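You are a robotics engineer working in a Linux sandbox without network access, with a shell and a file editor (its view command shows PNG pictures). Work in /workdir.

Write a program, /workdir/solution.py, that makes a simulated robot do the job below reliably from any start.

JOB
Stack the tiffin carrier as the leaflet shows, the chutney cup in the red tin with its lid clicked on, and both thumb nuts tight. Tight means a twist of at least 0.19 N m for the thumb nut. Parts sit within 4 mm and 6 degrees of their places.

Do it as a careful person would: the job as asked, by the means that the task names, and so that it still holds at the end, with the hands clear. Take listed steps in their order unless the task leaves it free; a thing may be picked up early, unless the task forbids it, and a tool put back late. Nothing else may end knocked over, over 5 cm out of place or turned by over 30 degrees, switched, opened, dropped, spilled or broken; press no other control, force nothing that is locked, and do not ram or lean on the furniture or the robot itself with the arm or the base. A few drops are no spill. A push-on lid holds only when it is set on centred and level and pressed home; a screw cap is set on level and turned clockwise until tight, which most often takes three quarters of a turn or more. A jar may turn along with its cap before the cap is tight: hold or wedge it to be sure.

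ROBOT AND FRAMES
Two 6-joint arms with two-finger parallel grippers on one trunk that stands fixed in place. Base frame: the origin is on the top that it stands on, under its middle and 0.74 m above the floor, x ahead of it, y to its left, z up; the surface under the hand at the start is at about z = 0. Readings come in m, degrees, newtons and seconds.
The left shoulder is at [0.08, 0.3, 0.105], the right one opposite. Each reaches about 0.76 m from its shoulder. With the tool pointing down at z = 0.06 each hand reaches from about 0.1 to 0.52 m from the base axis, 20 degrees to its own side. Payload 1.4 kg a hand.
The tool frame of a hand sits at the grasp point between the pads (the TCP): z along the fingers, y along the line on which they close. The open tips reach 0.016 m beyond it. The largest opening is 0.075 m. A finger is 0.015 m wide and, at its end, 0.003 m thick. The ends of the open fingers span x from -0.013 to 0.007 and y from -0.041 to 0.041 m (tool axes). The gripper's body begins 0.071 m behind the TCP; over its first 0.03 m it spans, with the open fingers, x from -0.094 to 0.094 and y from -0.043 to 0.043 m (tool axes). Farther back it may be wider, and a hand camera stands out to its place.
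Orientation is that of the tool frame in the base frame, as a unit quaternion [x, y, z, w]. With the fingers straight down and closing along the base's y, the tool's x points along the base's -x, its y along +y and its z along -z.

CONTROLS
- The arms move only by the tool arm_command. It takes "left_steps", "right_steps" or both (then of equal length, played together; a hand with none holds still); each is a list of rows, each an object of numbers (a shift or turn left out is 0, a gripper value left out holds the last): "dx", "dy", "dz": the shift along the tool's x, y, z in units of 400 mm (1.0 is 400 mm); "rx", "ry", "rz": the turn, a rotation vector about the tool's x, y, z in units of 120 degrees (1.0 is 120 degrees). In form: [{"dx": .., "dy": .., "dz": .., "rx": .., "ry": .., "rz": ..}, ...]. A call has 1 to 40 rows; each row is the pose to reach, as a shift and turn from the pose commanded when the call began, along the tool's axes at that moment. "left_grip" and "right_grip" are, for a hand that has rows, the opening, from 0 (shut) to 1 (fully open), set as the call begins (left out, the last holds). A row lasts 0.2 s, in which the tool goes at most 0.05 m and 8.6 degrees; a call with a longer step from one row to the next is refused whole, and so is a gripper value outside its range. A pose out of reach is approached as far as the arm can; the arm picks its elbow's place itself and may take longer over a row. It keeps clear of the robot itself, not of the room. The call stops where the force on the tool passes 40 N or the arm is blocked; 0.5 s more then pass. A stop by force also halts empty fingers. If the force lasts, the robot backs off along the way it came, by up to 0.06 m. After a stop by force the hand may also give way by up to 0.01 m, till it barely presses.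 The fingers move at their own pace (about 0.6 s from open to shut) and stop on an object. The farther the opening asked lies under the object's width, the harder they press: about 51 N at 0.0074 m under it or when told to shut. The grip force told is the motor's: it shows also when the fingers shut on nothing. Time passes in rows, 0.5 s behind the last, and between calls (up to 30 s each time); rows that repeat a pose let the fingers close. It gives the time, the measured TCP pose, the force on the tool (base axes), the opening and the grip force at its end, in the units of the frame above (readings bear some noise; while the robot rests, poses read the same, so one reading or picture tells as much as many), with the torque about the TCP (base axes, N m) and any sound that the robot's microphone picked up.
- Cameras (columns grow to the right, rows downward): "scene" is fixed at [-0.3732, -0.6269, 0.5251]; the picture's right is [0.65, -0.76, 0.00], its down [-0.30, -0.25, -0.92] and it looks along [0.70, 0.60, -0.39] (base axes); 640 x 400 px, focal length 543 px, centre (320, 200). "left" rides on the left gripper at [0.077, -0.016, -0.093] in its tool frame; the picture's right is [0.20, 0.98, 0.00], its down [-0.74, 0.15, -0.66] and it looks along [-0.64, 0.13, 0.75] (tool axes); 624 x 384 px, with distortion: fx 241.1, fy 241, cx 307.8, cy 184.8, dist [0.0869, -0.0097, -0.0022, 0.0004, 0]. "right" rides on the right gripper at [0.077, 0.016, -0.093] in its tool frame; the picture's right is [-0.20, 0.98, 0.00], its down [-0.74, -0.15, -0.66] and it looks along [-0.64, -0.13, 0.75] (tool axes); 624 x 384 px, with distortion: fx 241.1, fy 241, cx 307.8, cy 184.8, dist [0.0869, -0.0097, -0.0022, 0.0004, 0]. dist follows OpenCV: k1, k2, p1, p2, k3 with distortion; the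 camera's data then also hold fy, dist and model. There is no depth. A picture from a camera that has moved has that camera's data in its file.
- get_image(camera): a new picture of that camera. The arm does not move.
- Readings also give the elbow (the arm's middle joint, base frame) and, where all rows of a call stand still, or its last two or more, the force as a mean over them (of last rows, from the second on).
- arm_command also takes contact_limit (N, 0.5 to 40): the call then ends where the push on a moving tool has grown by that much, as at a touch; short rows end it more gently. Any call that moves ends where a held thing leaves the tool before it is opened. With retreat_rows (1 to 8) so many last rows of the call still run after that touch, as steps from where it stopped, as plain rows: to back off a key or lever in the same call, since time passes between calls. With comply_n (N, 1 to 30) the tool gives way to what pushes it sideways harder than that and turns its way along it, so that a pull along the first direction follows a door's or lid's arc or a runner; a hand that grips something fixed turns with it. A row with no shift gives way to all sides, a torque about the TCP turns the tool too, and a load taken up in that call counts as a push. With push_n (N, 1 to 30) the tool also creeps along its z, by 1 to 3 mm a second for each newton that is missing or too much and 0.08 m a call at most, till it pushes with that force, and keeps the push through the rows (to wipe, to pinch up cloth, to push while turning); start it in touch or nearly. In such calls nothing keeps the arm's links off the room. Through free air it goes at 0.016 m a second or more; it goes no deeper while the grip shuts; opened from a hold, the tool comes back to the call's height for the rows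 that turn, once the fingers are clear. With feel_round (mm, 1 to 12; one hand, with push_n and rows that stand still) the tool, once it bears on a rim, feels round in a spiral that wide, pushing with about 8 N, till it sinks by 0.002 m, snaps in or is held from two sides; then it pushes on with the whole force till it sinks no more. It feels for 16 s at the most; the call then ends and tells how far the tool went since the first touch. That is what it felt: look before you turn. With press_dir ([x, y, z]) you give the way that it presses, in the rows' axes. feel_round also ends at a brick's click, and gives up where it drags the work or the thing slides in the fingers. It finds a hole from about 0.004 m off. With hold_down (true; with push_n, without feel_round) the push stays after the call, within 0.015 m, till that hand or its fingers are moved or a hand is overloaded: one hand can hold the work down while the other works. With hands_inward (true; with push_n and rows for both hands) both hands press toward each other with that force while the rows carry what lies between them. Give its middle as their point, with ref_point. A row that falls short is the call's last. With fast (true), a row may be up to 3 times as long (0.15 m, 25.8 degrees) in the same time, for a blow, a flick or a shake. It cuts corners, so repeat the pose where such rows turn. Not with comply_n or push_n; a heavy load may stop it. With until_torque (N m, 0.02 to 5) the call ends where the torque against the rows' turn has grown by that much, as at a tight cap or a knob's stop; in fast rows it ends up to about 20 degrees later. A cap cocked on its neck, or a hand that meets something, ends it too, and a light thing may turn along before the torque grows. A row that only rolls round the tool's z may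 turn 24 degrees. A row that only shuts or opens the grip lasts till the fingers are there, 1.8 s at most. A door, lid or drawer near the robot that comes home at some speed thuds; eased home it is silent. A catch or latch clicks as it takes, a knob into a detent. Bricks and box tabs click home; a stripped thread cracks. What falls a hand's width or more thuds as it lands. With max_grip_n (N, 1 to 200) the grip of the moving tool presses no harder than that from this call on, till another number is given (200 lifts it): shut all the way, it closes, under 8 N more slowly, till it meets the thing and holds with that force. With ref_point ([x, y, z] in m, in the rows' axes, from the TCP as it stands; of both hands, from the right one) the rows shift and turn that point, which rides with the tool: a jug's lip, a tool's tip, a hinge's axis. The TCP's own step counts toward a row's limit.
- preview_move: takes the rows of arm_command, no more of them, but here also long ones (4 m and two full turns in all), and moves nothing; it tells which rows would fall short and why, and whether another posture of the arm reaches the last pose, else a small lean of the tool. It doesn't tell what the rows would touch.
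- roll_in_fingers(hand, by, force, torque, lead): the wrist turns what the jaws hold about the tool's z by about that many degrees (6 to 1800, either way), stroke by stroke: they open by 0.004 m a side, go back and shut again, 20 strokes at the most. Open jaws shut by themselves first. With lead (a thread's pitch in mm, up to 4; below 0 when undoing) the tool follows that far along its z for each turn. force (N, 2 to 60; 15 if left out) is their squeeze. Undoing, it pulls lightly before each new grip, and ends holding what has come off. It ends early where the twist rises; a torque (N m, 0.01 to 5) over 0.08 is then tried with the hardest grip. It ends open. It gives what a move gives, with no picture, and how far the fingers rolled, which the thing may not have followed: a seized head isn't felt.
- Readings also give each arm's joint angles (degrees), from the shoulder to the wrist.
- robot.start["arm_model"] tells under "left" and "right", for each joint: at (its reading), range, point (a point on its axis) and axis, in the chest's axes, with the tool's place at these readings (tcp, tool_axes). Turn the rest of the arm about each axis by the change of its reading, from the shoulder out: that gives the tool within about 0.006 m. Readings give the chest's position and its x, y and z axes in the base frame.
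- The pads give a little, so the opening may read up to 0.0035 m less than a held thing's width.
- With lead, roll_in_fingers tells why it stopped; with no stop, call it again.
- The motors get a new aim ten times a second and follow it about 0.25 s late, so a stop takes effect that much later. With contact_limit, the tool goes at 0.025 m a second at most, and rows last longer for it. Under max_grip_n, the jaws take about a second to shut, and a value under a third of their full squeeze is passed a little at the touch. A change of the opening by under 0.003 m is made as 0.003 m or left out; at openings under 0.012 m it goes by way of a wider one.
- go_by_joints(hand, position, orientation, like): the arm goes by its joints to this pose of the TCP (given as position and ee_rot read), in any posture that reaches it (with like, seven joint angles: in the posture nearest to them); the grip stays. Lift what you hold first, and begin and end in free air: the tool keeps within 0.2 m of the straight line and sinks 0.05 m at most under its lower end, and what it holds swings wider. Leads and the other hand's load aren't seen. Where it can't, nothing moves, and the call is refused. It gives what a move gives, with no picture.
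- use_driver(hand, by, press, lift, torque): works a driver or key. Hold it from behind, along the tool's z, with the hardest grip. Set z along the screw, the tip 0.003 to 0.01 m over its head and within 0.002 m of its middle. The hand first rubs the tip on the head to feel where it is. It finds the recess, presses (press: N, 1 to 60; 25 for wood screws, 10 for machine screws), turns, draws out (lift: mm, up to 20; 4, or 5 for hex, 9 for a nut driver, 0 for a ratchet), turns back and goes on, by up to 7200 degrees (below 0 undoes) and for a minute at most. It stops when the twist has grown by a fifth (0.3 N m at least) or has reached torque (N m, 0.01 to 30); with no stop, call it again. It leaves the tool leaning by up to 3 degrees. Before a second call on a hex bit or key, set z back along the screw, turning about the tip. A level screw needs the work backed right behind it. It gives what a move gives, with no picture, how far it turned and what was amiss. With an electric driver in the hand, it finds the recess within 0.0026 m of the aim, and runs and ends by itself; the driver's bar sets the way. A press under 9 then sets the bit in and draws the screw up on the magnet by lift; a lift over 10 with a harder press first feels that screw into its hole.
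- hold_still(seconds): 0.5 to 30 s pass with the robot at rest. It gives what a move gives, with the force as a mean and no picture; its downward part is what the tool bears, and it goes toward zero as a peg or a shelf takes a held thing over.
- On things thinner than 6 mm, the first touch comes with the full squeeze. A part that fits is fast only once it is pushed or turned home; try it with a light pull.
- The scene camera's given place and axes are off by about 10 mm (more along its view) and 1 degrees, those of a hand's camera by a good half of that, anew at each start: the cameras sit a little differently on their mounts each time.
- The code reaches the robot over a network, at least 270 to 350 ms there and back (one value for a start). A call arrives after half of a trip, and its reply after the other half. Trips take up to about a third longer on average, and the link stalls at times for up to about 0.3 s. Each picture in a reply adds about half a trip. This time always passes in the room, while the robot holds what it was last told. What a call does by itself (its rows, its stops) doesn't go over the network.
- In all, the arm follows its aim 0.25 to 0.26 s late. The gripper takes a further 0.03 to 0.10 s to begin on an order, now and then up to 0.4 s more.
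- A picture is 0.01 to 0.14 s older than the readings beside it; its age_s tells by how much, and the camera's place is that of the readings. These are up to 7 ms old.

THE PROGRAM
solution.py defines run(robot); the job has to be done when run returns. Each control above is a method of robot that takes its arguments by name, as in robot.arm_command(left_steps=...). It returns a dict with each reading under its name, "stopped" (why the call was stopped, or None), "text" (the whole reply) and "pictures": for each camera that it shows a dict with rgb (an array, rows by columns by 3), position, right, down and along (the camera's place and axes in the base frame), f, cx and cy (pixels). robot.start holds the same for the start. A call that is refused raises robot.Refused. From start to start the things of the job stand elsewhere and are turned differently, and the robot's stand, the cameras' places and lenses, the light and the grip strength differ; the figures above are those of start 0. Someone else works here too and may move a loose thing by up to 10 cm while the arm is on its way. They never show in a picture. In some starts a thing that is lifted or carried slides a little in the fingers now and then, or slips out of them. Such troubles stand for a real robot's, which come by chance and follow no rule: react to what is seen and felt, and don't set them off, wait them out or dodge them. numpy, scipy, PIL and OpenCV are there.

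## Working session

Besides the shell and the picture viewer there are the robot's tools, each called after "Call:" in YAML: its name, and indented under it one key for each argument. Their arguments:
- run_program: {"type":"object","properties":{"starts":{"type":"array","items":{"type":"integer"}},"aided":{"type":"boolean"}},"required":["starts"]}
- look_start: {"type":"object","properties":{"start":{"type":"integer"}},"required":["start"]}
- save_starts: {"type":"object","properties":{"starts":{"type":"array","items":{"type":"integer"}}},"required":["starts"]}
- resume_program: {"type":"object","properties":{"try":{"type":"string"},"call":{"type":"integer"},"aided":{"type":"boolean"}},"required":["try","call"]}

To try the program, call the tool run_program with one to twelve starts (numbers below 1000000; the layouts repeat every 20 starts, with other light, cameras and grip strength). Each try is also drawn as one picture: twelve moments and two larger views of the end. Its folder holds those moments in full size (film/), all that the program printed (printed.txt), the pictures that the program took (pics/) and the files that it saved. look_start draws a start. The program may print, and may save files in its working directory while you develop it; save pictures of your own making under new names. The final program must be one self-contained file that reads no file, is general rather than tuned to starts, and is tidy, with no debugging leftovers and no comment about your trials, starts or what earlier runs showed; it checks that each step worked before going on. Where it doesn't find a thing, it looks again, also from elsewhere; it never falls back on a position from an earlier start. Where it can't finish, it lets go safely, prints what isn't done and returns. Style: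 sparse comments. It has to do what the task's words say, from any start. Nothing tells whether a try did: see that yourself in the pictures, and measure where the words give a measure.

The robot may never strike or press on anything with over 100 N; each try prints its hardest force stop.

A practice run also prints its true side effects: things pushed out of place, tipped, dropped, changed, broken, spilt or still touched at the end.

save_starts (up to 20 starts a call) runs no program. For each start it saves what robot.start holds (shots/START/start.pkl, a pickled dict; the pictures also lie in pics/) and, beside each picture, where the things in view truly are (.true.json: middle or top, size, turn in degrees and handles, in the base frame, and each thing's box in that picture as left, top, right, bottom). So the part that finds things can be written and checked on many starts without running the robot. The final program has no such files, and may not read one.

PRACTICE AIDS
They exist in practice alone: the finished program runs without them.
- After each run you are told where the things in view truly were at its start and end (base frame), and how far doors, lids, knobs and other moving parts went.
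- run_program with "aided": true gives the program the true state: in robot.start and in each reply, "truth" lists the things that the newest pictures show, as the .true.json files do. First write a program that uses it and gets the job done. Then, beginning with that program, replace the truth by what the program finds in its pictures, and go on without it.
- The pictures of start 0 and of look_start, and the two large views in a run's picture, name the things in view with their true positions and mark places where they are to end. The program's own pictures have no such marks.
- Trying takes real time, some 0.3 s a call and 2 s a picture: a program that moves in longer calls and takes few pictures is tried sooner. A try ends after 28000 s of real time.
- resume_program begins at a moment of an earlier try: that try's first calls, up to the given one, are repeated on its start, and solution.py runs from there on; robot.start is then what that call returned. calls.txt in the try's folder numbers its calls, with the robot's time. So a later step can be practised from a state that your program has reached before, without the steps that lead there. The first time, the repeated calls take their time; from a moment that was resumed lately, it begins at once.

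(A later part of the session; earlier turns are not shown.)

```bash
cd /workdir && cat src/scene.py src/arm.py
```

```text
# ---------------------------------------------------------------- the scene

DRIFT = spread_of(0.7, 0.7, 0.15, 0.15)
JITTER = spread_of(0.1, 0.1, 0.06, 0.06)
FLOOR = spread_of(0.15, 0.15, 0.25, 0.15)
SLACK = spread_of(0.8, 0.8, 0.5, 0.5)
YAWS = np.arange(-90, 90, 2.5)


class Hand:
    def __init__(self, tracker, side, start):
        data, read = start["pictures"][side], read_pose(side, start)
        self.side, self.lens, self.mount = side, Lens(data), inv(read) @ camera_pose(data)
        self.linkage = Linkage(tracker, side, inverse(side, read))
        self.tool = Node(tracker, self.linkage, np.eye(4), DRIFT)
        self.camera = Node(tracker, self.tool, self.mount, spread_of(3.5, 7, 0.4, 0.4))
        self.opening, self.finger_fits = start[side + "_opening"], []

    def moved_to(self, q):
        keep = np.exp(-norm(q - self.linkage.q) / 60)
        self.linkage.move_to(q)
        self.tool.local = twist(keep * untwist(self.tool.local))
        self.tool.loosen(DRIFT * np.sqrt(1 - keep ** 2), keep)

    def joints_for(self, T):
        """The joint readings at which the tool truly stands at T."""
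        q = inverse(self.side, inv(self.linkage.base) @ T @ inv(self.tool.local))
        return q - self.linkage.bend(q - self.linkage.errors[:6])

    def pose_at(self, q):
        return self.linkage.base @ forward(self.side, q + self.linkage.bend(q)) @ self.tool.local


class Thing(Node):
    def __init__(self, tracker, name, shape, radius, height, mark, weight, eared=True):
        super().__init__(tracker, None, np.eye(4), FLOOR)
        self.name, self.shape, self.radius, self.height, self.mark = name, shape, radius, height, mark
        self.weight, self.eared, self.floor = weight, eared, 0.0 if name == "frame" else TRAY
        self.found, self.misses, self.votes, self.ruled_out = False, 0, np.zeros(len(YAWS)), []
        edge = shape.points[::len(shape.points) // 50 + 1]
        self.balls = np.c_[edge, np.full(len(edge), 0.002)]

    def known(self):
        return self.found

    def held(self):
        return self.parent is not None and not isinstance(self.parent, Thing)

    def leeway(self):
        """How far it may have slid in the fingers or been pushed without anyone knowing."""
        return spread_of(2.5, 2.5, 3.5, 4 * self.eared) if self.held() else spread_of(2.5, 0.5, 0.4, 3 * self.eared)

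    def yaw_known(self):
        rivals = np.abs(wrap(YAWS - YAWS[self.votes.argmax()], 180)) > 10
        return not self.eared or self.name == "handle" or self.votes.max() - self.votes[rivals].max() > 12

    def template(self, yaw):
        """Points and normals of the outline that gives it away from above."""
        if self.name == "handle":
            points = [(x, y) for x in np.linspace(-0.074, 0.074, 20) for y in (-0.0108, 0.0108)]
            points += [(x, y) for x in (-0.078, 0.078) for y in np.linspace(-0.007, 0.007, 6)]
            R = turn("z", yaw)[:2, :2]
            return np.array(points) @ R.T, np.repeat([(0, 1), (1, 0)], (40, 12), 0) @ R.T
        a = np.arange(40) * np.pi / 20
        normals = np.c_[np.cos(a), np.sin(a)]
        return normals * self.radius, normals


class Scene:
    def __init__(self, start):
        self.tracker = tracker = Tracker()
        self.hands = {side: Hand(tracker, side, start) for side in SIDES}
        self.tins = [Thing(tracker, colour + " tin", tin_shape(colour), TIN_RADIUS, TIN_HEIGHT, TIN_HEIGHT, 0.9)
                     for colour in ("green", "blue", "yellow", "red")]
        self.cap = Thing(tracker, "cup lid", cap_shape(), CAP_RADIUS, CAP_HEIGHT, CAP_HEIGHT, 0.05, False)
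        self.frame = Thing(tracker, "frame", frame_shape(), 0.057, ROD_TOP, 0.0083, 2.0)
        self.lid = Thing(tracker, "tiffin lid", lid_shape(), 0.0553, 0.0251, 0.0086, 0.7)
        self.handle = Thing(tracker, "handle", handle_shape(), 0.03, 0.041, 0.004, 0.5)
        self.cup = Thing(tracker, "chutney cup", cup_shape(), CUP_RADIUS, CUP_HEIGHT, CUP_HEIGHT, 0.2, False)
        self.nuts = [Thing(tracker, name + " thumb nut", nut_shape(), NUT_RADIUS, NUT_HEIGHT, NUT_HEIGHT, 0.2, False)
                     for name in ("first", "second")]
        self.things = self.tins + [self.cap, self.lid, self.frame, self.handle, self.cup] + self.nuts
        self.album, self.focus, self.limits = [], [], (np.inf, np.inf)

    def read(self, reading):
        for side, hand in self.hands.items():
            hand.moved_to(inverse(side, read_pose(side, reading)))
            hand.opening = reading[side + "_opening"]

    def room(self, balls, skip=()):
        """For each ball, the way to the table, the camera pole, the nearest thing or what stands behind the things."""
        x, y, z, radius = np.moveaxis(balls, -1, 0)
        limit = np.where(y > self.frame.pose()[1, 3] - 0.1, *self.limits)
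        behind = np.maximum(limit + 0.3 * z - x, z - 0.29)
        room = np.minimum.reduce([z - TRAY, np.hypot(x, y) - 0.065, behind]) - radius
        for thing in self.things:
            if thing.known() and thing not in skip and not thing.held():
                T = thing.pose()
                near = (np.hypot(x - T[0, 3], y - T[1, 3]) < 0.12 + radius) & (z < T[2, 3] + thing.height + 0.04 + radius)
                room[near] = np.minimum(room[near], thing.shape.distance(apply(inv(T), balls[near][:, :3])) - radius[near])
        return room

    def fence(self):
        """Keep the arms from going beyond the farthest things, where the leaflet and other things stand."""
        places = np.array([thing.pose()[:2, 3] + (thing.radius, 0) for thing in self.things if thing.known()])
        left = places[:, 1] >= self.frame.pose()[1, 3]
        self.limits = max(places[left, 0]) + 0.02, max(places[:, 0]) + 0.06

    def place(self, picture):
        """Where the picture's camera and the two hands were, by what is known of the arms now."""
        tools = {side: hand.pose_at(picture.joints[side]) for side, hand in self.hands.items()}
        picture.camera = tools[picture.side] @ self.hands[picture.side].camera.local
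        picture.hands = [(picture.shapes[side], inv(picture.camera) @ tools[side]) for side in SIDES]

    def match(self, picture, thing, T, cov, **options):
        back, others = inv(picture.camera), list(picture.hands)
        for other in self.things:
            D = back @ other.pose()
            if other is not thing and other.known() and unit(D[:3, 3]) @ unit((back @ T)[:3, 3]) > 0.4:
                others.append((other.shape, D))
        return Match(picture, thing.shape, back @ T, cov + np.diag(FLOOR ** 2), others, **options)

    def fit_fingers(self, picture, hand):
        """The fingers in the picture tell how the camera sits on the hand."""
        state = "open" if hand.opening > 0.07 else "shut" if hand.opening < 0.001 else None
        if state and hand.finger_fits.count(state) < 2 and not any(t.parent is hand.tool for t in self.things):
            hand.finger_fits.append(state)
            C, G = hand.tool.seen_from(hand.camera)
            match = Match(picture, picture.shapes[hand.side], C, G @ self.tracker.cov @ G.T + np.diag(FLOOR ** 2), [])
            debug("fingers", picture, None, match)
            if match.quality > 0.6:
                self.tracker.absorb_match(G, match, spread_of(0.2, 0.3, 0.15, 0.15))

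    def see(self, side, data, things):
        """Take in a picture of a hand's camera; returns the things that it shows where they were expected."""
        hand, picture = self.hands[side], Picture(data)
        hand.moved_to(inverse(side, camera_pose(data) @ inv(hand.mount)))
        hand.tool.loosen(JITTER)
        picture.side, picture.joints = side, {s: other.linkage.q for s, other in self.hands.items()}
        picture.shapes = {s: hand_shape(s, other.opening) for s, other in self.hands.items()}
        self.album = self.album[-11:] + [picture]
        self.fit_fingers(picture, hand)
        return [thing for thing in things if thing.known() and self.track(picture, thing)]

    def review(self, things, pictures):
        """Track things through earlier pictures, taken since they last moved."""
        now = {side: hand.linkage.q for side, hand in self.hands.items()}
        for picture in pictures:
            self.hands[picture.side].moved_to(picture.joints[picture.side])
            for thing in things:
                if thing.known():
                    self.track(picture, thing)
        for side, hand in self.hands.items():
            hand.moved_to(now[side])

    def track(self, picture, thing):
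        self.place(picture)
        C, G = thing.seen_from(self.hands[picture.side].camera)
        if norm(C[:3, 3]) > 0.55:
            return False
        cov = 1.5 * G @ self.tracker.cov @ G.T + np.diag(SLACK ** 2)
        match = self.match(picture, thing, thing.pose(), cov, hops=4 if thing in self.focus else 1)
        if thing in self.focus:
            bold = self.match(picture, thing, thing.pose(), cov + np.diag(thing.leeway() ** 2), hops=8)
            if bold.score() > match.score() + 3 + 0.02 * match.amount and bold.quality > 0.5:
                if bold.twist @ match.prior @ bold.twist > 10:
                    debug("jump", picture.side, thing.name, six(twist(bold.twist)), round(match.quality, 2), round(bold.quality, 2))
                    thing.loosen(thing.leeway())
                match = bold
        debug("track", picture, thing, match)
        if match.amount < 8 or match.quality < 0.45 or match.surprise > 30:
            thing.misses += match.amount > 15 and match.quality < 0.4
            return False
        self.tracker.absorb_match(G, match, FLOOR)
        thing.misses = 0
        if not thing.yaw_known():
            self.place(picture)
            thing.votes = thing.votes + self.yaw_support(picture, thing, thing.pose())
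            change = wrap(YAWS[thing.votes.argmax()] - yaw_of(thing.pose()), 180)
            if abs(change) > 3:
                thing.local = thing.local @ turn("z", change)
                thing.loosen(spread_of(0.3, 0, 0, 3), np.r_[np.ones(5), 0])
        return True

    def yaw_support(self, picture, thing, T):
        """How well the picture shows the ears of a thing that lies at T, for each of YAWS."""
        support = []
        for yaw in YAWS:
            C = inv(picture.camera) @ T @ turn("z", yaw - yaw_of(T))
            points, normals, weights = picture.trace(thing.shape, C, picture.hands, beyond=0.058)
            pixels = picture.project(apply(C, points))
            support.append(sum(picture.edges.support(pixels, normals, reach) for reach in (1, 3)) @ weights)
        return np.array(support)

    def candidates(self, picture, thing):
        plan = picture.plan_view(thing.floor + thing.mark)
        pad, yaws = 45, range(0, 180, 5) if thing is self.handle else [0]
        padded, (rows, columns) = np.pad(plan, ((0, 0), (pad, pad), (pad, pad))), plan.shape[1:]
        best, which = np.zeros((2, rows, columns), np.int16)
        for yaw in yaws:
            points, normals = thing.template(yaw)
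            score = np.zeros_like(best)
            for k, (u, v) in zip(bin_of(normals), np.round(points / CELL).astype(int) + pad):
                score += padded[k, v:v + rows, u:u + columns]
            best, which = np.maximum(best, score), np.where(score > best, yaw, which)
        peaks = np.argwhere((best == ndimage.maximum_filter(best, 9)) & (best > 12 * len(points)))
        found = []
        for v, u in peaks[np.argsort(-best[tuple(peaks.T)])][:40]:
            T = standing(*GRID[v, u], thing.floor, which[v, u])
            taken = [(other.pose(), 0.8 * (other.radius + thing.radius)) for other in self.things
                     if other.known() and other is not thing and other.parent is None] + thing.ruled_out
            if (all(norm((place - T)[:2, 3]) > room for place, room in taken)
                    and picture.colour_match(thing.shape, inv(picture.camera) @ T, []) > 0.3):
                found.append(T)
        return found[:4]

    def find(self, thing, pictures, least=0.0):
        """Search the pictures for a thing that lies loose; all that show a place have a say on it."""
        camera, found = self.hands[pictures[-1].side].camera.jacobian(), []
        tilt = 0.5 + deg(np.sqrt(np.trace((camera @ self.tracker.cov @ camera.T)[3:, 3:]) / 3))
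        cov = np.diag(spread_of(4 * tilt, 3 * tilt, tilt, 4 if thing.eared else 0.5) ** 2)
        for picture in pictures:
            self.place(picture)
        for picture in pictures:
            for T in self.candidates(picture, thing):
                if any(gap(T, other)[0] < 0.008 for _, other in found):
                    continue
                match = self.match(picture, thing, T, cov, reach=4)
                if thing.eared and thing is not self.handle and match.quality > 0.25:
                    yaw = YAWS[self.yaw_support(picture, thing, picture.camera @ match.pose()).argmax()]
                    T = standing(*T[:3, 3], yaw)
                    match = self.match(picture, thing, T, cov, reach=4)
                if match.amount > 10 and match.quality > 0.5 and match.colour > 0.5:
                    views = [match] + [self.match(p, thing, T, cov) for p in pictures if p is not picture]
                    found.append((sum(view.evidence() for view in views), T))
                    debug("find", picture, thing, match, T, found[-1][0])
        evidence, T = max(found, key=lambda f: f[0], default=(0, None))
        if evidence > least:
            thing.reset(None, T, spread_of(5 * tilt, 0.3 if thing is self.frame else 1, 0.4, 4 if thing.eared else 0.5))
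            thing.found, thing.misses, thing.votes = True, 0, np.zeros(len(YAWS))
        return evidence > least


# ---------------------------------------------------------------- moving an arm

LAG = np.array([0.35, 0.35, 0.33, 0.6, 0.58, 0.63])  # degrees by which friction holds each joint back
LAG_BY_LOAD, SAG_BY_LOAD = np.array([[0, 0.125, 0.1, 0.45, 1.0, 0], [0, 0.025, 0, 0.15, 0.5, 0]])
STIFFNESS = np.array([80.0, 80.0, 80.0, 10.0, 10.0, 10.0])
LEAD = np.array([0.0, 0.0, 0.0, 0.8, 0.8, 0.8])  # rows by which the wrist trails the arm
LEVERS = rad([0.45, 0.45, 0.35, 0.27, 0.25, 0.25])
MARGIN, BERTH = 0.025, 0.02  # room kept round a travelling arm, and more of it between the arms
WIDEST = 0.075
REST = np.array([40.0, -25, 85, 82, 0, 0])
MIRROR = {"left": np.ones(6), "right": np.array([-1, 1, 1, 1, -1, -1])}
FINGERTIP = np.array([0.006, 0.0, 0.016])

# millimetres in the tool frame: z, x of each ball, y beyond the pad, radius
FINGER_BALLS = ((11, (3, -4), 1.5, 3), (0, (3, -5, -13), 2, 3.5), (-15, (2, -7, -16, -25), 3, 4.5),
                (-28, (0, -12, -24, -36), 6, 6.5), (-42, (-2, -17, -32, -47), 10, 9), (-57, (-4, -23, -42, -61), 13, 11))
LINK_BALLS = [np.array(balls) for balls in (
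    [(0, 0, z, 0.048) for z in np.linspace(0, UPPER_ARM, 6)],
    [(FOREARM[0], 0, z, 0.045) for z in np.linspace(0.02, FOREARM[2], 6)],
    [(0, 0, 0.04, 0.045), (0, 0, WRIST, 0.045)])]


class Setback(Exception):
    """A step went wrong, but may be tried again."""


class Stopped(Setback):
    """A call ended early, at a touch or a twist."""


class Dropped(Exception):
    """The thing in the hand has left it."""


def hand_balls(side, opening):
    balls = [(x, s * (y + 500 * opening), z, r) for s in (-1, 1) for z, xs, y, r in FINGER_BALLS for x in xs]
    balls += [(x, y, -83, 23) for x in (-75, -44, -13) for y in (-26, 0, 26)]
    balls += [(-44, 0, -115, 38), (-44, 0, -150, 38), (80, -16 * SIGN[side], -98, 28), (45, 0, -112, 20), (15, 0, -120, 20)]
    return np.array(balls) / 1000


def placed(balls, T):
    """Balls (x, y, z, radius) as they lie at each of the poses T."""
    centres = apply(T, balls[:, :3])
    return np.concatenate([centres, np.broadcast_to(balls[:, 3:], centres.shape[:-1] + (1,))], -1)


def apart(balls, others):
    between = spatial.distance.cdist(balls[..., :3].reshape(-1, 3), others[:, :3]) - others[:, 3]
    return between.min(1).reshape(balls.shape[:-1]) - balls[..., 3]


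def span(a, b):
    return norm((a - b) * LEVERS, axis=-1)


def line(a, b, step):
    return np.linspace(a, b, int(span(a, b) / step) + 2)[1:]


class Arm:
    def __init__(self, robot, scene, side):
        self.robot, self.scene, self.side, self.hand = robot, scene, side, scene.hands[side]
        self.aim, self.reading = read_pose(side, robot.start), robot.start
        self.bias, self.other, self.heard = np.zeros(6), None, ""
        self.rest = REST * MIRROR[side]

    @property
    def q(self):
        return self.hand.linkage.q

    def pose(self):
        return self.hand.tool.pose()

    def held(self):
        return next((thing for thing in self.scene.things if thing.parent is self.hand.tool), None)

    def balls(self, q, opening=None, loaded=True):
        """The arm at each of the joint readings q as balls: first its links, then the hand and its load."""
        chain = [self.hand.linkage.base @ link for link in links(self.side, q + self.hand.linkage.bend(q))]
        tool = hand_balls(self.side, self.hand.opening if opening is None else opening)
        if loaded and self.held():
            tool = np.r_[tool, placed(self.held().balls, self.held().local)]
        return np.concatenate([placed(b, T) for b, T in zip(LINK_BALLS + [tool], chain[:3] + chain[4:])], -2)

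    def room(self, balls, skip=(), other_at=None):
        """For each ball, the way to the nearest obstacle."""
        tool = balls[:, sum(map(len, LINK_BALLS)):]
        room = self.scene.room(balls, skip)
        trunk = np.concatenate([balls[:, :4], np.broadcast_to((*arm_root(self.side)[:2], 0.035, 0.055), balls[:, :1].shape)], 1)
        own = norm(tool[:, :, None, :3] - trunk[:, None, :, :3], axis=3) - trunk[:, None, :, 3]
        room[:, -tool.shape[1]:] = np.minimum(room[:, -tool.shape[1]:], own.min(2) - tool[..., 3])
        return np.minimum(room, apart(balls, self.other.balls(self.other.q if other_at is None else other_at)) - BERTH)

    def route(self, goal, opening):
        """Joint readings to pass through on a free way to the goal."""
        start = self.q

        def room(q):
            return self.room(self.balls(q, opening)).min(1)

        def passable(a, b):
            q = line(a, b, 0.008)
            need = np.minimum(ends[0] + 0.15 * span(q, start), ends[1] + 0.15 * span(q, goal)) - 0.002
            return (room(q) >= np.minimum(need, MARGIN)).all()

        ends = room(np.array([start, goal]))
        if passable(start, goal):
            return [goal]
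        for scatter in (0.6, 1.0, 1.6, 2.2):
            between = start + RANDOM.uniform(-0.2, 1.2, (400, 1)).clip(0, 1) * (goal - start)
            noise = RANDOM.normal(size=(400, 6)) * scatter * (16, 16, 12, 4, 8, 12) - (0, 10 * scatter, 0, 0, 0, 0)
            noise[:, 3] -= noise[:, 1] + noise[:, 2]
            vias = np.clip(between + noise, JOINT_LOW + 4, JOINT_HIGH - 4)
            vias = vias[joint_margin(vias) > 3]
            nodes = np.r_[[start, goal], vias[room(vias) > MARGIN][:80]]
            costs, passed = span(nodes[:, None], nodes) + 0.03, set()
            for _ in range(250):
                before, way = sparse.csgraph.dijkstra(costs, indices=1, return_predecessors=True)[1], [0]
                if before[0] < 0:
                    break
                while way[-1] != 1:
                    way.append(before[way[-1]])
                for a, b in zip(way, way[1:]):
                    if (a, b) not in passed and not passable(nodes[a], nodes[b]):
                        costs[a, b] = costs[b, a] = 0
                        break
                    passed.add((a, b))
                else:
                    return list(nodes[way[1:]])
        raise Setback("no free way for the %s arm" % self.side)

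    def take(self, reading):
        self.reading, self.heard = reading, self.heard + reading.get("heard", "")
        self.scene.read(reading)

    def find_aim(self):
        """After a stop the commanded pose is unknown, so command the one where the tool is."""
        self.aim = read_pose(self.side, self.reading)
        try:
            self.take(self.robot.go_by_joints(
                hand=self.side, position=self.reading[self.side + "_position"],
                orientation=self.reading[self.side + "_ee_rot"], like=self.reading[self.side + "_joint angles"]))
        except self.robot.Refused as refusal:
            debug("refused", refusal)

    def give(self, q, force, point):
        """The joints' give under a force (base axes) on a point of the tool."""
        force = forward(self.side, q)[:3, :3].T @ force
        return deg(joint_rates(self.side, q).T @ np.r_[force, np.cross(point, force)] / STIFFNESS)

    def aims(self, path):
        """The poses to command for a row of joint readings: beyond them by what friction and the load will take."""
        held, slack, aims = self.held(), np.zeros(6), []
        steps = np.diff(np.r_[[self.q], path, path[-1:]], axis=0)
        for q, load, step, ahead in zip(path, burden(self.side, path), steps, steps[1:]):
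            slack = np.where(np.abs(step) > 0.01, np.sign(step), slack)
            sag = SAG_BY_LOAD * load + (self.give(q, -held.weight * UP, held.local[:3, 3]) if held else 0)
            lag = slack * (LAG + LAG_BY_LOAD * np.abs(load)) + ahead * LEAD
            aims.append(np.clip(q + lag + self.bias - sag, JOINT_LOW - 1, JOINT_HIGH + 1))
        return forward(self.side, np.array(aims))

    def play(self, path, opening=None):
        send({self: self.aims(path)}, opening)
        debug("play", self, path[-1], np.zeros(6))

    def travel(self, goal, opening=None):
        corners = np.array([self.q] + self.route(goal, max(self.hand.opening, opening or 0)))
        along = np.r_[0, np.cumsum(span(corners[1:], corners[:-1]))]
        t = np.linspace(0, 1, int(along[-1] / 0.026) + 4)[1:]
        t = (t - 0.12 * np.sin(2 * np.pi * t)) * along[-1]
        self.play(np.array([np.interp(np.r_[t, t[-1]], along, joint) for joint in corners.T]).T, opening)

    def joints_for(self, T):
        """Joint readings for tool poses; at the ends of the joints' ranges the tool leans a little."""
        q = self.hand.joints_for(T[..., None, :, :] @ turn("y", np.array(sorted(range(-7, 8), key=abs), float)))
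        able = joint_margin(q) > 0
        if not able.any(-1).all():
            raise Setback("out of the %s arm's reach" % self.side)
        return np.take_along_axis(q, able.argmax(-1)[..., None, None], -2)[..., 0, :]

    def slide(self, T, speed, rest=2, opening=None):
        """Go straight to T; joints that would hardly move are left where they are."""
        start = self.pose()
        far, angle = gap(start, T)
        path = self.joints_for(np.array([blend(start, T, t) for t in np.linspace(0, 1, int(max(far, angle / 300) / speed / 0.2) + 2)[1:]]))
        path = np.where(np.abs(path - self.q).max(0) < 0.06, self.q, path)
        self.play(np.r_[path, np.repeat(path[-1:], rest, 0)], opening)

    def settle(self, T):
        """Come to T exactly: back off, then return slowly the way that a descent from there goes."""
        goal = self.joints_for(T)
        down = goal - self.hand.joints_for(raised(T, 0.004))
        way = np.where(np.abs(down) > 0.05, np.sign(down), (1, 1, 1, -1, -1, 1))
        back = goal - np.nan_to_num(down) - way * (0.4, 0.4, 0.4, 0.8, 0.8, 0.8)
        self.play(np.r_[line(self.q, back, 0.012), [back] * 2, np.linspace(back, goal, 8)[1:], [goal] * 3])
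        self.bias += np.clip(0.7 * (goal - self.q), -0.7, 0.7)

    def nudge(self, T, tolerance):
        """Take up what is left of the way to T."""
        for _ in range(2):
            if gap(self.pose(), T)[0] > tolerance:
                goal = self.joints_for(T)
                self.play(np.array([np.where(np.abs(goal - self.q) < 0.08, self.q, goal)] * 3))
                self.bias += np.clip(0.7 * (goal - self.q), -0.3, 0.3)

    def press(self, force):
        """Push down with the fingertips, aiming beyond them by what the joints will give."""
        ramp = np.r_[np.linspace(0, 1, 6)[1:], 1, 1, 0.5, 0, 0]
        with suppress(Stopped):
            send({self: forward(self.side, self.q - np.outer(ramp, self.give(self.q, force * UP, FINGERTIP)))})

    def grip(self, opening, force=200):
        send({self: [self.aim]}, opening, force)
        return self.hand.opening

    def look(self, things):
        return self.scene.see(self.side, self.robot.get_image(camera=self.side)["pictures"][self.side], things)


def send(aims, opening=None, force=200, **options):
    """Command a row of tool poses for one arm or for both, in as many calls as it takes."""
    arms = list(aims)
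    rows, scale = [[arm.aim for arm in arms]], np.repeat([0.4, rad(120)], 3)
    for poses in zip(*aims.values()):
        moves = list(zip(rows[-1], poses))
        n = int(np.max([np.divide(gap(*move), (0.048, 8.3)) for move in moves])) + 1
        rows += [[blend(*move, (i + 1) / n) for move in moves] for i in range(n)]
    del rows[0]
    if opening is not None:
        options.update({arm.side + "_grip": float(np.clip(opening / WIDEST, 0, 1)) for arm in arms}, max_grip_n=force)
    while rows:
        steps = np.array([[untwist(inv(arm.aim) @ T) / scale for arm, T in zip(arms, row)] for row in rows[:40]])
        count = int(np.cumprod(np.abs(steps).max((1, 2)) < 0.98).sum())
        for i, arm in enumerate(arms):
            options[arm.side + "_steps"] = [dict(zip(("dx", "dy", "dz", "rx", "ry", "rz"), step)) for step in steps[:count, i].tolist()]
            arm.aim = rows[count - 1][i]
        reading, rows = arms[0].robot.arm_command(**options), rows[count:]
        for arm in arms:
            arm.take(reading)
        check(arms, reading)


def check(arms, reading):
    """Raise what went wrong in a call."""
    stopped, missed = reading["stopped"] or "", False
    if stopped or "out of reach" in reading["text"]:
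        debug("short", stopped[:90] or reading["text"][reading["text"].index("out of reach"):][:200])
        for arm in arms:
            far, angle = gap(arm.aim, read_pose(arm.side, reading))
            missed |= far > 0.025 or angle > 8
            arm.find_aim()
    if any(arm.held() and ("left the tool" in stopped or arm.hand.opening < 0.0009) for arm in arms):
        raise Dropped("it slipped out of the fingers")
    if stopped:
        raise Stopped(stopped)
    if missed:
        raise Setback("a hand couldn't follow its way")
```

```bash
cd /workdir && cat src/plan.py src/job.py
```

```text
# ---------------------------------------------------------------- planning

LEANS = np.arange(-60, 61, 5.0)
HOVER = 0.1


class Hold:
    """The ways to hold a thing: tool poses in its frame, by turn about its axis and by style."""

    def __init__(self, styles, awkward, turns, width, play, force):
        self.poses = turn("z", np.arange(turns)[:, None] * 360 / turns) @ styles
        self.awkward, self.width, self.gape, self.force = awkward, width, min(width + 2 * play, WIDEST), force
        self.loose = max(width + 0.007, 0.013)


def by_wall():
    styles = [shift(0, s * TIN_RADIUS, TIN_HEIGHT - 0.006) @ leaning(LEANS) @ shift(0.004, 0, -0.002) for s in (-1, 1)]
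    return Hold(np.concatenate(styles), np.tile(LEANS, 2), 48, 0.002, 0.011, 200)


def by_sides(radius, lowest, play, force):
    """Across an upright cylinder, with the fingertips going no lower than lowest."""
    drop = np.maximum(*(x * np.sin(rad(LEANS)) + z * np.cos(rad(LEANS)) for x, z in ((0.0055, 0.0025), (-0.008, -0.0025))))
    return Hold(shift(0, 0, lowest + drop) @ leaning(LEANS) @ shift(-0.001, 0, -0.0135), LEANS, 48, 2 * radius, play, force)


def by_bar():
    lean, tilt = (a.ravel() for a in np.meshgrid(LEANS, np.arange(-55, 56, 5.0)))
    styles = shift(0, 0, 0.034) @ turn("x", tilt) @ leaning(lean) @ shift(0.002, 0, -0.004)
    return Hold(styles, np.hypot(lean, tilt), 2, 0.0134, 0.009, 200)


def strain(arm, poses, rise, opening, skip=()):
    """How poorly the arm stands at each pose and can rise from it; infinite where it can't."""
    shape, poses = poses.shape[:-2], poses.reshape(-1, 4, 4)
    q = arm.hand.joints_for(poses)
    margin = np.minimum(joint_margin(q), joint_margin(arm.hand.joints_for(raised(poses, rise))))
    cost, able = np.full(len(poses), np.inf), margin > 3
    if able.any():
        room = arm.room(arm.balls(q[able], opening, False), skip, arm.other.rest)
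        tight = ((0.012 - room).clip(0) ** 2).sum(1) / 0.012 ** 2
        cost[able] = np.where(room.min(1) > 0, tight + ((13 - margin[able]).clip(0) / 6) ** 2, np.inf)
    return cost.reshape(shape)


def sight(targets, eyes, seen):
    """What cameras at eyes tell about the shift and turn of a thing whose points they see."""
    rays = targets - eyes[:, None]
    length = norm(rays, axis=2, keepdims=True)
    across = (np.eye(3) - rays[..., None] * rays[..., None, :] / length[..., None] ** 2) * (seen[..., None] / length ** 2)[..., None]
    J = np.concatenate([np.broadcast_to(np.eye(3), (len(targets), 3, 3)), np.cross(UP, targets - targets.mean(0))[..., None] / ROD], 2)
    return (J.swapaxes(1, 2) @ across @ J).sum(1)


def in_view(arm, tools, targets, blinds):
    cameras = tools @ arm.hand.camera.local
    seen = arm.hand.lens.shows(apply(inv(cameras), targets), 45)
    own = apply(inv(tools), targets).reshape(-1, 3)
    seen &= ~hand_shape(arm.side, arm.hand.opening).hides(own, arm.hand.camera.local[:3, 3], 0.011).reshape(seen.shape)
    for shape, T in blinds:
        for k, target in enumerate(apply(inv(T), targets)):
            seen[:, k] &= ~shape.hides(apply(inv(T), cameras[:, :3, 3]), target, 0.001)
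    return cameras[:, :3, 3], seen


def vantage(arm, targets, blinds=(), avoid=None, known=0.0, near=0.15, far=0.34):
    """Joint readings from which the arm's camera adds most to what is known of the targets."""
    n, centre = 12000, targets.mean(0)
    heading = deg(np.arctan2(*(centre - arm_root(arm.side))[1::-1]))
    tools = turn("z", heading + RANDOM.uniform(-90, 90, n)) @ leaning(RANDOM.uniform(0, 100, n)) @ turn("z", RANDOM.uniform(-180, 180, n))
    rays = np.c_[RANDOM.uniform(-0.7, 0.7, n), RANDOM.uniform(-0.5, 0.2, n), np.ones(n)]
    points = apply(arm.hand.camera.local, rays / norm(rays, axis=1, keepdims=True) * RANDOM.uniform(near, far, (n, 1)))
    tools[:, :3, 3] = centre - np.einsum("nij,nj->ni", tools[:, :3, :3], points)
    q, tools = np.r_[[arm.q], arm.hand.joints_for(tools)], np.r_[[arm.pose()], tools]
    able = joint_margin(q) > 4
    q, (eyes, seen) = q[able], in_view(arm, tools[able], targets, blinds)
    doubt = np.sqrt(np.diagonal(inv(sight(targets, eyes, seen) + known + 2 * np.eye(4)), 0, 1, 2) @ (1, 1, 0.3, 1))
    cost = doubt * (3 - 2 * seen.mean(1)) * (1 + 0.25 * span(q, arm.q))
    for batch in np.array_split(np.argsort(cost), len(cost) // 100 + 1):
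        balls = arm.balls(q[batch])
        room = arm.room(balls) if avoid is None else np.minimum(arm.room(balls), apart(balls, avoid) - BERTH)
        free = batch[room.min(1) > MARGIN + 0.005]
        if len(free):
            debug("vantage", arm, q[free[0]], doubt[free[0]], seen[free[0]], eyes[free[0]] - centre)
            return q[free[0]]
    raise Setback("no place from which the %s hand could look" % arm.side)


# ---------------------------------------------------------------- the job

# joint readings of the left arm that overlook its side of the table
OVERVIEWS = np.array([(0, -15, 85, 82, 0, 0), (-25, -15, 85, 82, 0, 0), (30, -20, 87, 82, 30, -100),
                      (0, -15, 85, 82, 35, -100), (-15, -10, 85, 82, -35, 100), (-42, -5, 85, 80, -35, 100)], float)
OVER_RODS = ROD_TOP + 0.012


class Step:
    """A thing to set on a base: at x and the height seat in the base's frame, first able to touch it at the height mouth."""

    def __init__(self, thing, hold, base, seat, mouth, eye=0.0, x=0.0):
        self.thing, self.hold, self.base, self.seat, self.mouth, self.x = thing, hold, base, seat, mouth, x
        self.keys = np.array([(-ROD, 0, eye), (ROD, 0, eye)] if thing.eared else [(0, 0, eye)])
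        self.spin, self.home = 0.0, None

    def place(self, height, spin=None):
        return self.base.pose() @ shift(self.x, 0, height) @ turn("z", self.spin if spin is None else spin)

    def tool(self, height, spin=None):
        return self.place(height, spin) @ inv(self.thing.local)

    def top(self):
        return OVER_RODS - self.base.pose()[2, 3]

    def spins(self):
        return np.arange(0, 360, 180 if self.thing.eared else 7.5)

    def marks(self):
        """Points of the poised thing, and of its base, that a camera should see."""
        if self.thing.eared:
            eye = self.keys[0, 2]
            return np.array([(s * x, 0, z) for s in (-1, 1) for x, z in ((ROD, eye - 0.02), (ROD + 0.014, eye + 0.003))])
        r = self.thing.radius + 0.002
        return np.array([(r, 0, -0.005), (-r, 0, -0.005), (0, r, self.thing.height), (0, -r, self.thing.height)])

    def offsets(self):
        """How far the thing's key points lie beside their places, and at which heights the thing stands there."""
        points = apply(inv(self.place(0)) @ self.thing.pose(), self.keys) - self.keys
        return norm(points[:, :2], axis=1), points[:, 2]

    def seated(self):
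        beside, heights = self.offsets()
        return (self.thing.known() and beside.max() < 0.004 and np.abs(heights - self.seat).max() < 0.0035
                and tilt_of(inv(self.place(0)) @ self.thing.pose()) < 5)


class Job:
    def __init__(self, robot):
        self.robot, self.scene = robot, Scene(robot.start)
        self.arms = left, right = [Arm(robot, self.scene, side) for side in SIDES]
        left.other, right.other = right, left

    # ---- looking

    def look(self, arm):
        scene, seen = self.scene, arm.look()
        for thing in scene.things:
            loose = thing.parent is None and not any(other.parent is thing for other in scene.things)
            if loose and (thing.misses or not thing.known() and thing in scene.focus) and scene.find(thing, scene.album[-1:], 0.7):
                debug("refound", thing.name, est(thing), tru(thing))
                if scene.track(scene.album[-1], thing):
                    seen.append(thing)
        return seen

    def survey(self):
        scene = self.scene
        for arm in self.arms:
            arm.play(line(arm.q, np.array([0, -5, 95, 82, 0, 0]), 0.025))
        for i, view in enumerate(OVERVIEWS):
            for arm in self.arms:
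                try:
                    arm.travel(view * MIRROR[arm.side], 0.0 if i == 1 else WIDEST)
                except Setback:
                    continue
                self.look(arm)
                for thing in scene.tins + [scene.lid, scene.frame]:
                    if not thing.known() and scene.find(thing, scene.album[-1:], 0.7):
                        scene.track(scene.album[-1], thing)
            if i == 4:
                self.arms[1].travel(self.arms[1].rest)
        for thing in scene.things:
            if not thing.known():
                scene.find(thing, scene.album)
        scene.review(scene.things, scene.album)
        scene.fence()

    def search(self, thing):
        raise Setback("the %s wasn't found" % thing.name)

    def watch(self, arm):
        """Look how the thing lies in the hand."""
        thing = arm.held()
        thing.loosen(spread_of(0.2, 0.2, 0.2, 0.2 * thing.eared))
        if thing not in self.look(arm):
            thing.loosen(spread_of(5, 5, 7, 7 * thing.eared))
            if not self.scene.track(self.scene.album[-1], thing):
                debug("unseen", thing.name)

    def inspect(self, arm, step):
        self.watch(arm)
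        self.look(arm.other)
        debug("inspect", arm, step)
        return step.offsets()

    def post(self, arm, step, known):
        """Post the other hand where it adds most to what is known; returns what is known then."""
        poised = step.place(step.mouth + 0.005)
        marks, blinds = apply(poised, step.marks()), [(step.thing.shape, poised)]
        blinds += [(tin.shape, tin.pose()) for tin in self.scene.tins[3:] if tin.parent is self.scene.frame]
        if known is None:
            known = 0.5 * sight(marks, *in_view(arm, step.tool(step.mouth + 0.005)[None], marks, blinds))
        blinds.append((hand_shape(arm.side, arm.hand.opening), step.tool(step.mouth + 0.005)))
        arm.other.travel(vantage(arm.other, marks, blinds, self.shaft(arm, step), known))
        return 0.7 * known + sight(marks, *in_view(arm.other, arm.other.pose()[None], marks, blinds))

    # ---- taking

    def choose(self, step):
        """The arm and the hold that suit best both where the thing lies and where it goes."""
        thing, hold, options = step.thing, step.hold, []
        for arm in self.arms:
            take = strain(arm, thing.pose() @ hold.poses, 0.075, hold.gape, [thing]) + (hold.awkward / 50) ** 2
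            take += ((-SIGN[arm.side] * thing.pose()[1, 3] - 0.03).clip(0) / 0.1) ** 2
            if thing.eared:
                take += 1 - in_view(arm, hold.poses.reshape(-1, 4, 4), step.marks(), [(thing.shape, np.eye(4))])[1].mean(1).reshape(take.shape)
            give = strain(arm, step.place(step.seat, 0) @ hold.poses, step.top() - step.seat, hold.loose, [thing])
            cost = take + np.min([np.roll(give, -round(spin * len(give) / 360), 0) for spin in step.spins()], 0)
            options.append((cost.min(), arm, hold.poses.reshape(-1, 4, 4)[cost.argmin()]))
        cost, arm, grasp = min(options, key=lambda option: option[0])
        debug("choose", thing.name, [round(o[0], 2) for o in options])
        if np.isinf(cost):
            raise Setback("no hand can take the %s to its place" % thing.name)
        return arm, grasp

    def column(self, arm, low, high, opening):
        poses = raised(low, np.linspace(0, high[2, 3] - low[2, 3], 5))
        return arm.balls(arm.joints_for(poses), opening).reshape(-1, 4)

    def shaft(self, arm, step):
        return self.column(arm, step.tool(step.seat), step.tool(step.top()), step.hold.loose)

    def make_way(self, arm, goal, column, opening=None):
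        """Travel to the top of a column, after the other arm has left it and the way there."""
        other = arm.other
        if apart(other.balls(other.q), column).min() > MARGIN + BERTH:
            try:
                arm.route(goal, max(arm.hand.opening, opening or 0))
                return arm.travel(goal, opening)
            except Setback as setback:
                debug("way", setback)
        other.travel(other.rest)
        arm.travel(goal, opening)

    def pick(self, step):
        thing, hold = step.thing, step.hold
        if not thing.known():
            self.search(thing)
        arm, grasp = self.choose(step)
        low = thing.pose() @ grasp
        high = raised(low, HOVER - low[2, 3])
        self.make_way(arm, arm.joints_for(high), self.column(arm, low, high, hold.gape), hold.gape)
        thing.loosen(spread_of(1.5, 0, 0, 1.5 * thing.eared))
        if thing not in self.look(arm):
            thing.found = False
            raise Setback("the %s isn't where it was" % thing.name)
        for _ in range(3):
            if gap(low, thing.pose() @ grasp)[0] > 0.012:
                raise Setback("the %s has been moved" % thing.name)
            arm.settle(raised(thing.pose() @ grasp, 0.03))
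            self.look(arm)
            if gap(arm.pose(), raised(thing.pose() @ grasp, 0.03))[0] < 0.002:
                break
        arm.slide(thing.pose() @ grasp, 0.03)
        arm.nudge(thing.pose() @ grasp, 0.0018)
        debug("grasp", arm, thing, grasp)
        step.home, local = thing.pose(), inv(arm.pose()) @ thing.pose()
        opening = arm.grip(0, hold.force)
        thing.reset(arm.hand.tool, shift(0, (inv(grasp) - local)[1, 3], 0) @ local, spread_of(2, 2, 3, 3 if thing.eared else 0.3))
        arm.slide(raised(arm.pose(), HOVER - arm.pose()[2, 3]), 0.06)
        self.watch(arm)
        debug("lifted", arm, thing, grasp)
        return arm

    # ---- placing

    def bring(self, arm, step):
        spins = step.spins()
        step.spin = spins[strain(arm, step.tool(step.seat, spins), step.top() - step.seat, step.hold.loose).argmin()]
        self.make_way(arm, arm.joints_for(step.tool(step.top())), self.shaft(arm, step))

    def align(self, arm, step, height, tolerance, tries):
        for i in range(tries):
            arm.settle(step.tool(height))
            beside, heights = self.inspect(arm, step)
            if beside.max() < tolerance * (1 + 0.25 * i) and np.abs(heights - height).max() < 0.003:
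                return

    def insert(self, arm, step):
        poised, frame = step.mouth + 0.005, self.scene.frame
        known = self.post(arm, step, None)
        if self.inspect(arm, step)[0].max() > 0.004:
            self.align(arm, step, step.top(), 0.003, 4)
        arm.slide(step.tool(poised + 0.007), 0.04, 0)
        self.align(arm, step, poised, 0.0015, 2)
        for _ in range(4):
            known = self.post(arm, step, known)
            if self.inspect(arm, step)[0].max() > 0.0006:
                self.align(arm, step, poised, 0.0006, 5)
            through = max(step.mouth - 0.006, step.seat + 0.002)
            for depth in (0.012, 0.022):
                arm.slide(raised(arm.pose(), max(step.mouth - depth, step.seat - depth / 4) - step.offsets()[1].mean()), 0.008)
                step.thing.loosen(spread_of(1, 1.5, 2, 1))
                frame.loosen(spread_of(0.7, 0, 0, 0.5))
                height = self.inspect(arm, step)[1].max()
                if height < through:
                    return
                if height > step.mouth - 0.001:
                    break
            arm.slide(raised(arm.pose(), poised + 0.002 - step.offsets()[1].min()), 0.02, 0)
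            step.thing.loosen(spread_of(1, 1.5, 2, 1))
            frame.loosen(spread_of(0.7, 0, 0, 0.5))
            self.align(arm, step, poised, 0.0015, 2)
        raise Setback("the %s doesn't go in" % step.thing.name)

    def lower(self, arm, step):
        thing, frame = step.thing, self.scene.frame
        if step.offsets()[1].mean() > step.seat + 0.016:
            arm.slide(step.tool(step.seat + 0.012), 0.04, 0)
        arm.slide(step.tool(step.seat - 0.003), 0.012)
        thing.loosen(spread_of(1.5, 1.5, 2, 1.5))
        frame.loosen(spread_of(2, 0, 0, 1.5))
        self.inspect(arm, step)
        arm.grip(step.hold.loose)
        thing.attach(step.base)
        thing.loosen(spread_of(1, 2, 2, 1))
        frame.loosen(spread_of(1, 0, 0, 1))
        arm.slide(raised(arm.pose(), step.top() - step.seat), 0.06)
        self.look(arm)
        self.look(arm.other)
        debug("inspect", arm, step)

    def press_cap(self, arm, step):
        cap = self.scene.cap
        heading = deg(np.arctan2(*(cap.pose()[:3, 3] - arm_root(arm.side))[1::-1]))
        styles = turn("z", heading) @ leaning(np.arange(10, 46, 5.0)) @ shift(*-FINGERTIP)

        def touching():
            return shift(*apply(cap.pose(), (0, 0, CAP_HEIGHT))) @ styles

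        best = (strain(arm, touching(), 0.05, 0.0, [cap]) + np.arange(len(styles)) * 0.2).argmin()
        low, high = touching()[best], raised(touching()[best], 0.05)
        self.make_way(arm, arm.joints_for(high), self.column(arm, low, high, 0.0), 0.0)
        for force in (15, 25, 36):
            for _ in range(2):
                arm.settle(raised(touching()[best], 0.008))
                self.look(arm)
            arm.slide(raised(touching()[best], -0.001), 0.01)
            arm.heard = ""
            arm.press(force)
            debug("pressed", force, arm.heard)
            cap.loosen(spread_of(1, 3, 2, 0))
            arm.slide(raised(arm.pose(), 0.012), 0.03)
            self.look(arm)
            self.look(arm.other)
            debug("inspect", arm, step)
            if "click" in arm.heard:
                break
        arm.slide(raised(arm.pose(), 0.045), 0.06)

    def sweep(self, arm, step, styles):
        """The widest clockwise turn of the hand about a nut: its worth, the best of the styles, and its spins."""
        spins = -np.arange(0, 720, 5.0)
        poses = step.place(step.seat, spins[:72, None]) @ styles
        able = np.tile(strain(arm, poses, step.mouth - step.seat, step.hold.loose, [step.thing]) < 3, (2, 1))
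        runs = np.zeros(able.shape, int)
        for i in range(1, len(spins)):
            runs[i] = (runs[i - 1] + 1) * able[i]
        worth = np.minimum(runs, 26) - np.abs(deg(styles[:, 0, 2])) / 8
        end, best = np.unravel_index(worth.argmax(), runs.shape)
        return worth.max(), styles[best], spins[end - runs[end, best] + 1:end + 1]

    def stroke(self, arm, step, style, spin, opening, pull=(0, 0, 0), rate=6, **options):
        """Set the fingers to the opening, then turn the hand about the rod to the spin."""
        height = max(step.offsets()[1][0], step.seat)
        now = spin + wrap(yaw_of(inv(step.place(0, spin)) @ arm.pose() @ inv(style)))
        shares = np.cumsum(np.r_[0, 0, 0.5, np.ones(int(abs(spin - now) / rate)), 0.5, 0])
        shares /= shares[-1]
        poses = shift(*np.outer(pull, np.minimum(3 * shares, 1))) @ step.place(height, now + (spin - now) * shares) @ style
        arm.play(arm.joints_for(poses), opening, **options)

    def put(self, step):
        self.scene.focus = [step.thing, step.base]
        arm = self.pick(step)
        self.bring(arm, step)
        self.insert(arm, step)
        self.lower(arm, step)
        if step.thing is self.scene.cap:
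            self.press_cap(arm, step)
        debug("seated", step.seated())

    def steps(self):
        scene = self.scene
        steps = [Step(tin, by_wall(), scene.frame, 0.005 + i * TIN_PITCH, ROD_TOP - TIN_EYE, TIN_EYE) for i, tin in enumerate(scene.tins)]
        steps += [Step(scene.cup, by_sides(CUP_RADIUS, 0.011, 0.008, 15), scene.tins[3], TIN_FLOOR, 0.0146),
                  Step(scene.cap, by_sides(CAP_RADIUS, 0.0015, 0.008, 15), scene.cup, 0.019, CUP_HEIGHT),
                  Step(scene.lid, by_sides(0.0105, 0.0105, 0.009, 200), scene.frame, 0.173, ROD_TOP - 0.006, 0.006),
                  Step(scene.handle, by_bar(), scene.frame, 0.198, ROD_TOP)]
        steps += [Step(nut, by_sides(NUT_RADIUS, 0.002, 0.008, 15), scene.frame, 0.2025, ROD_TOP, x=x) for nut, x in zip(scene.nuts, (-ROD, ROD))]
        return steps

    def run(self):
        self.survey()
        for step in self.steps():
            debug("step", step)
            for _ in range(3):
                try:
                    self.put(step)
                    break
                except Setback as setback:
                    debug("setback", setback)
                    if step.thing.parent is not None:
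                        raise
```

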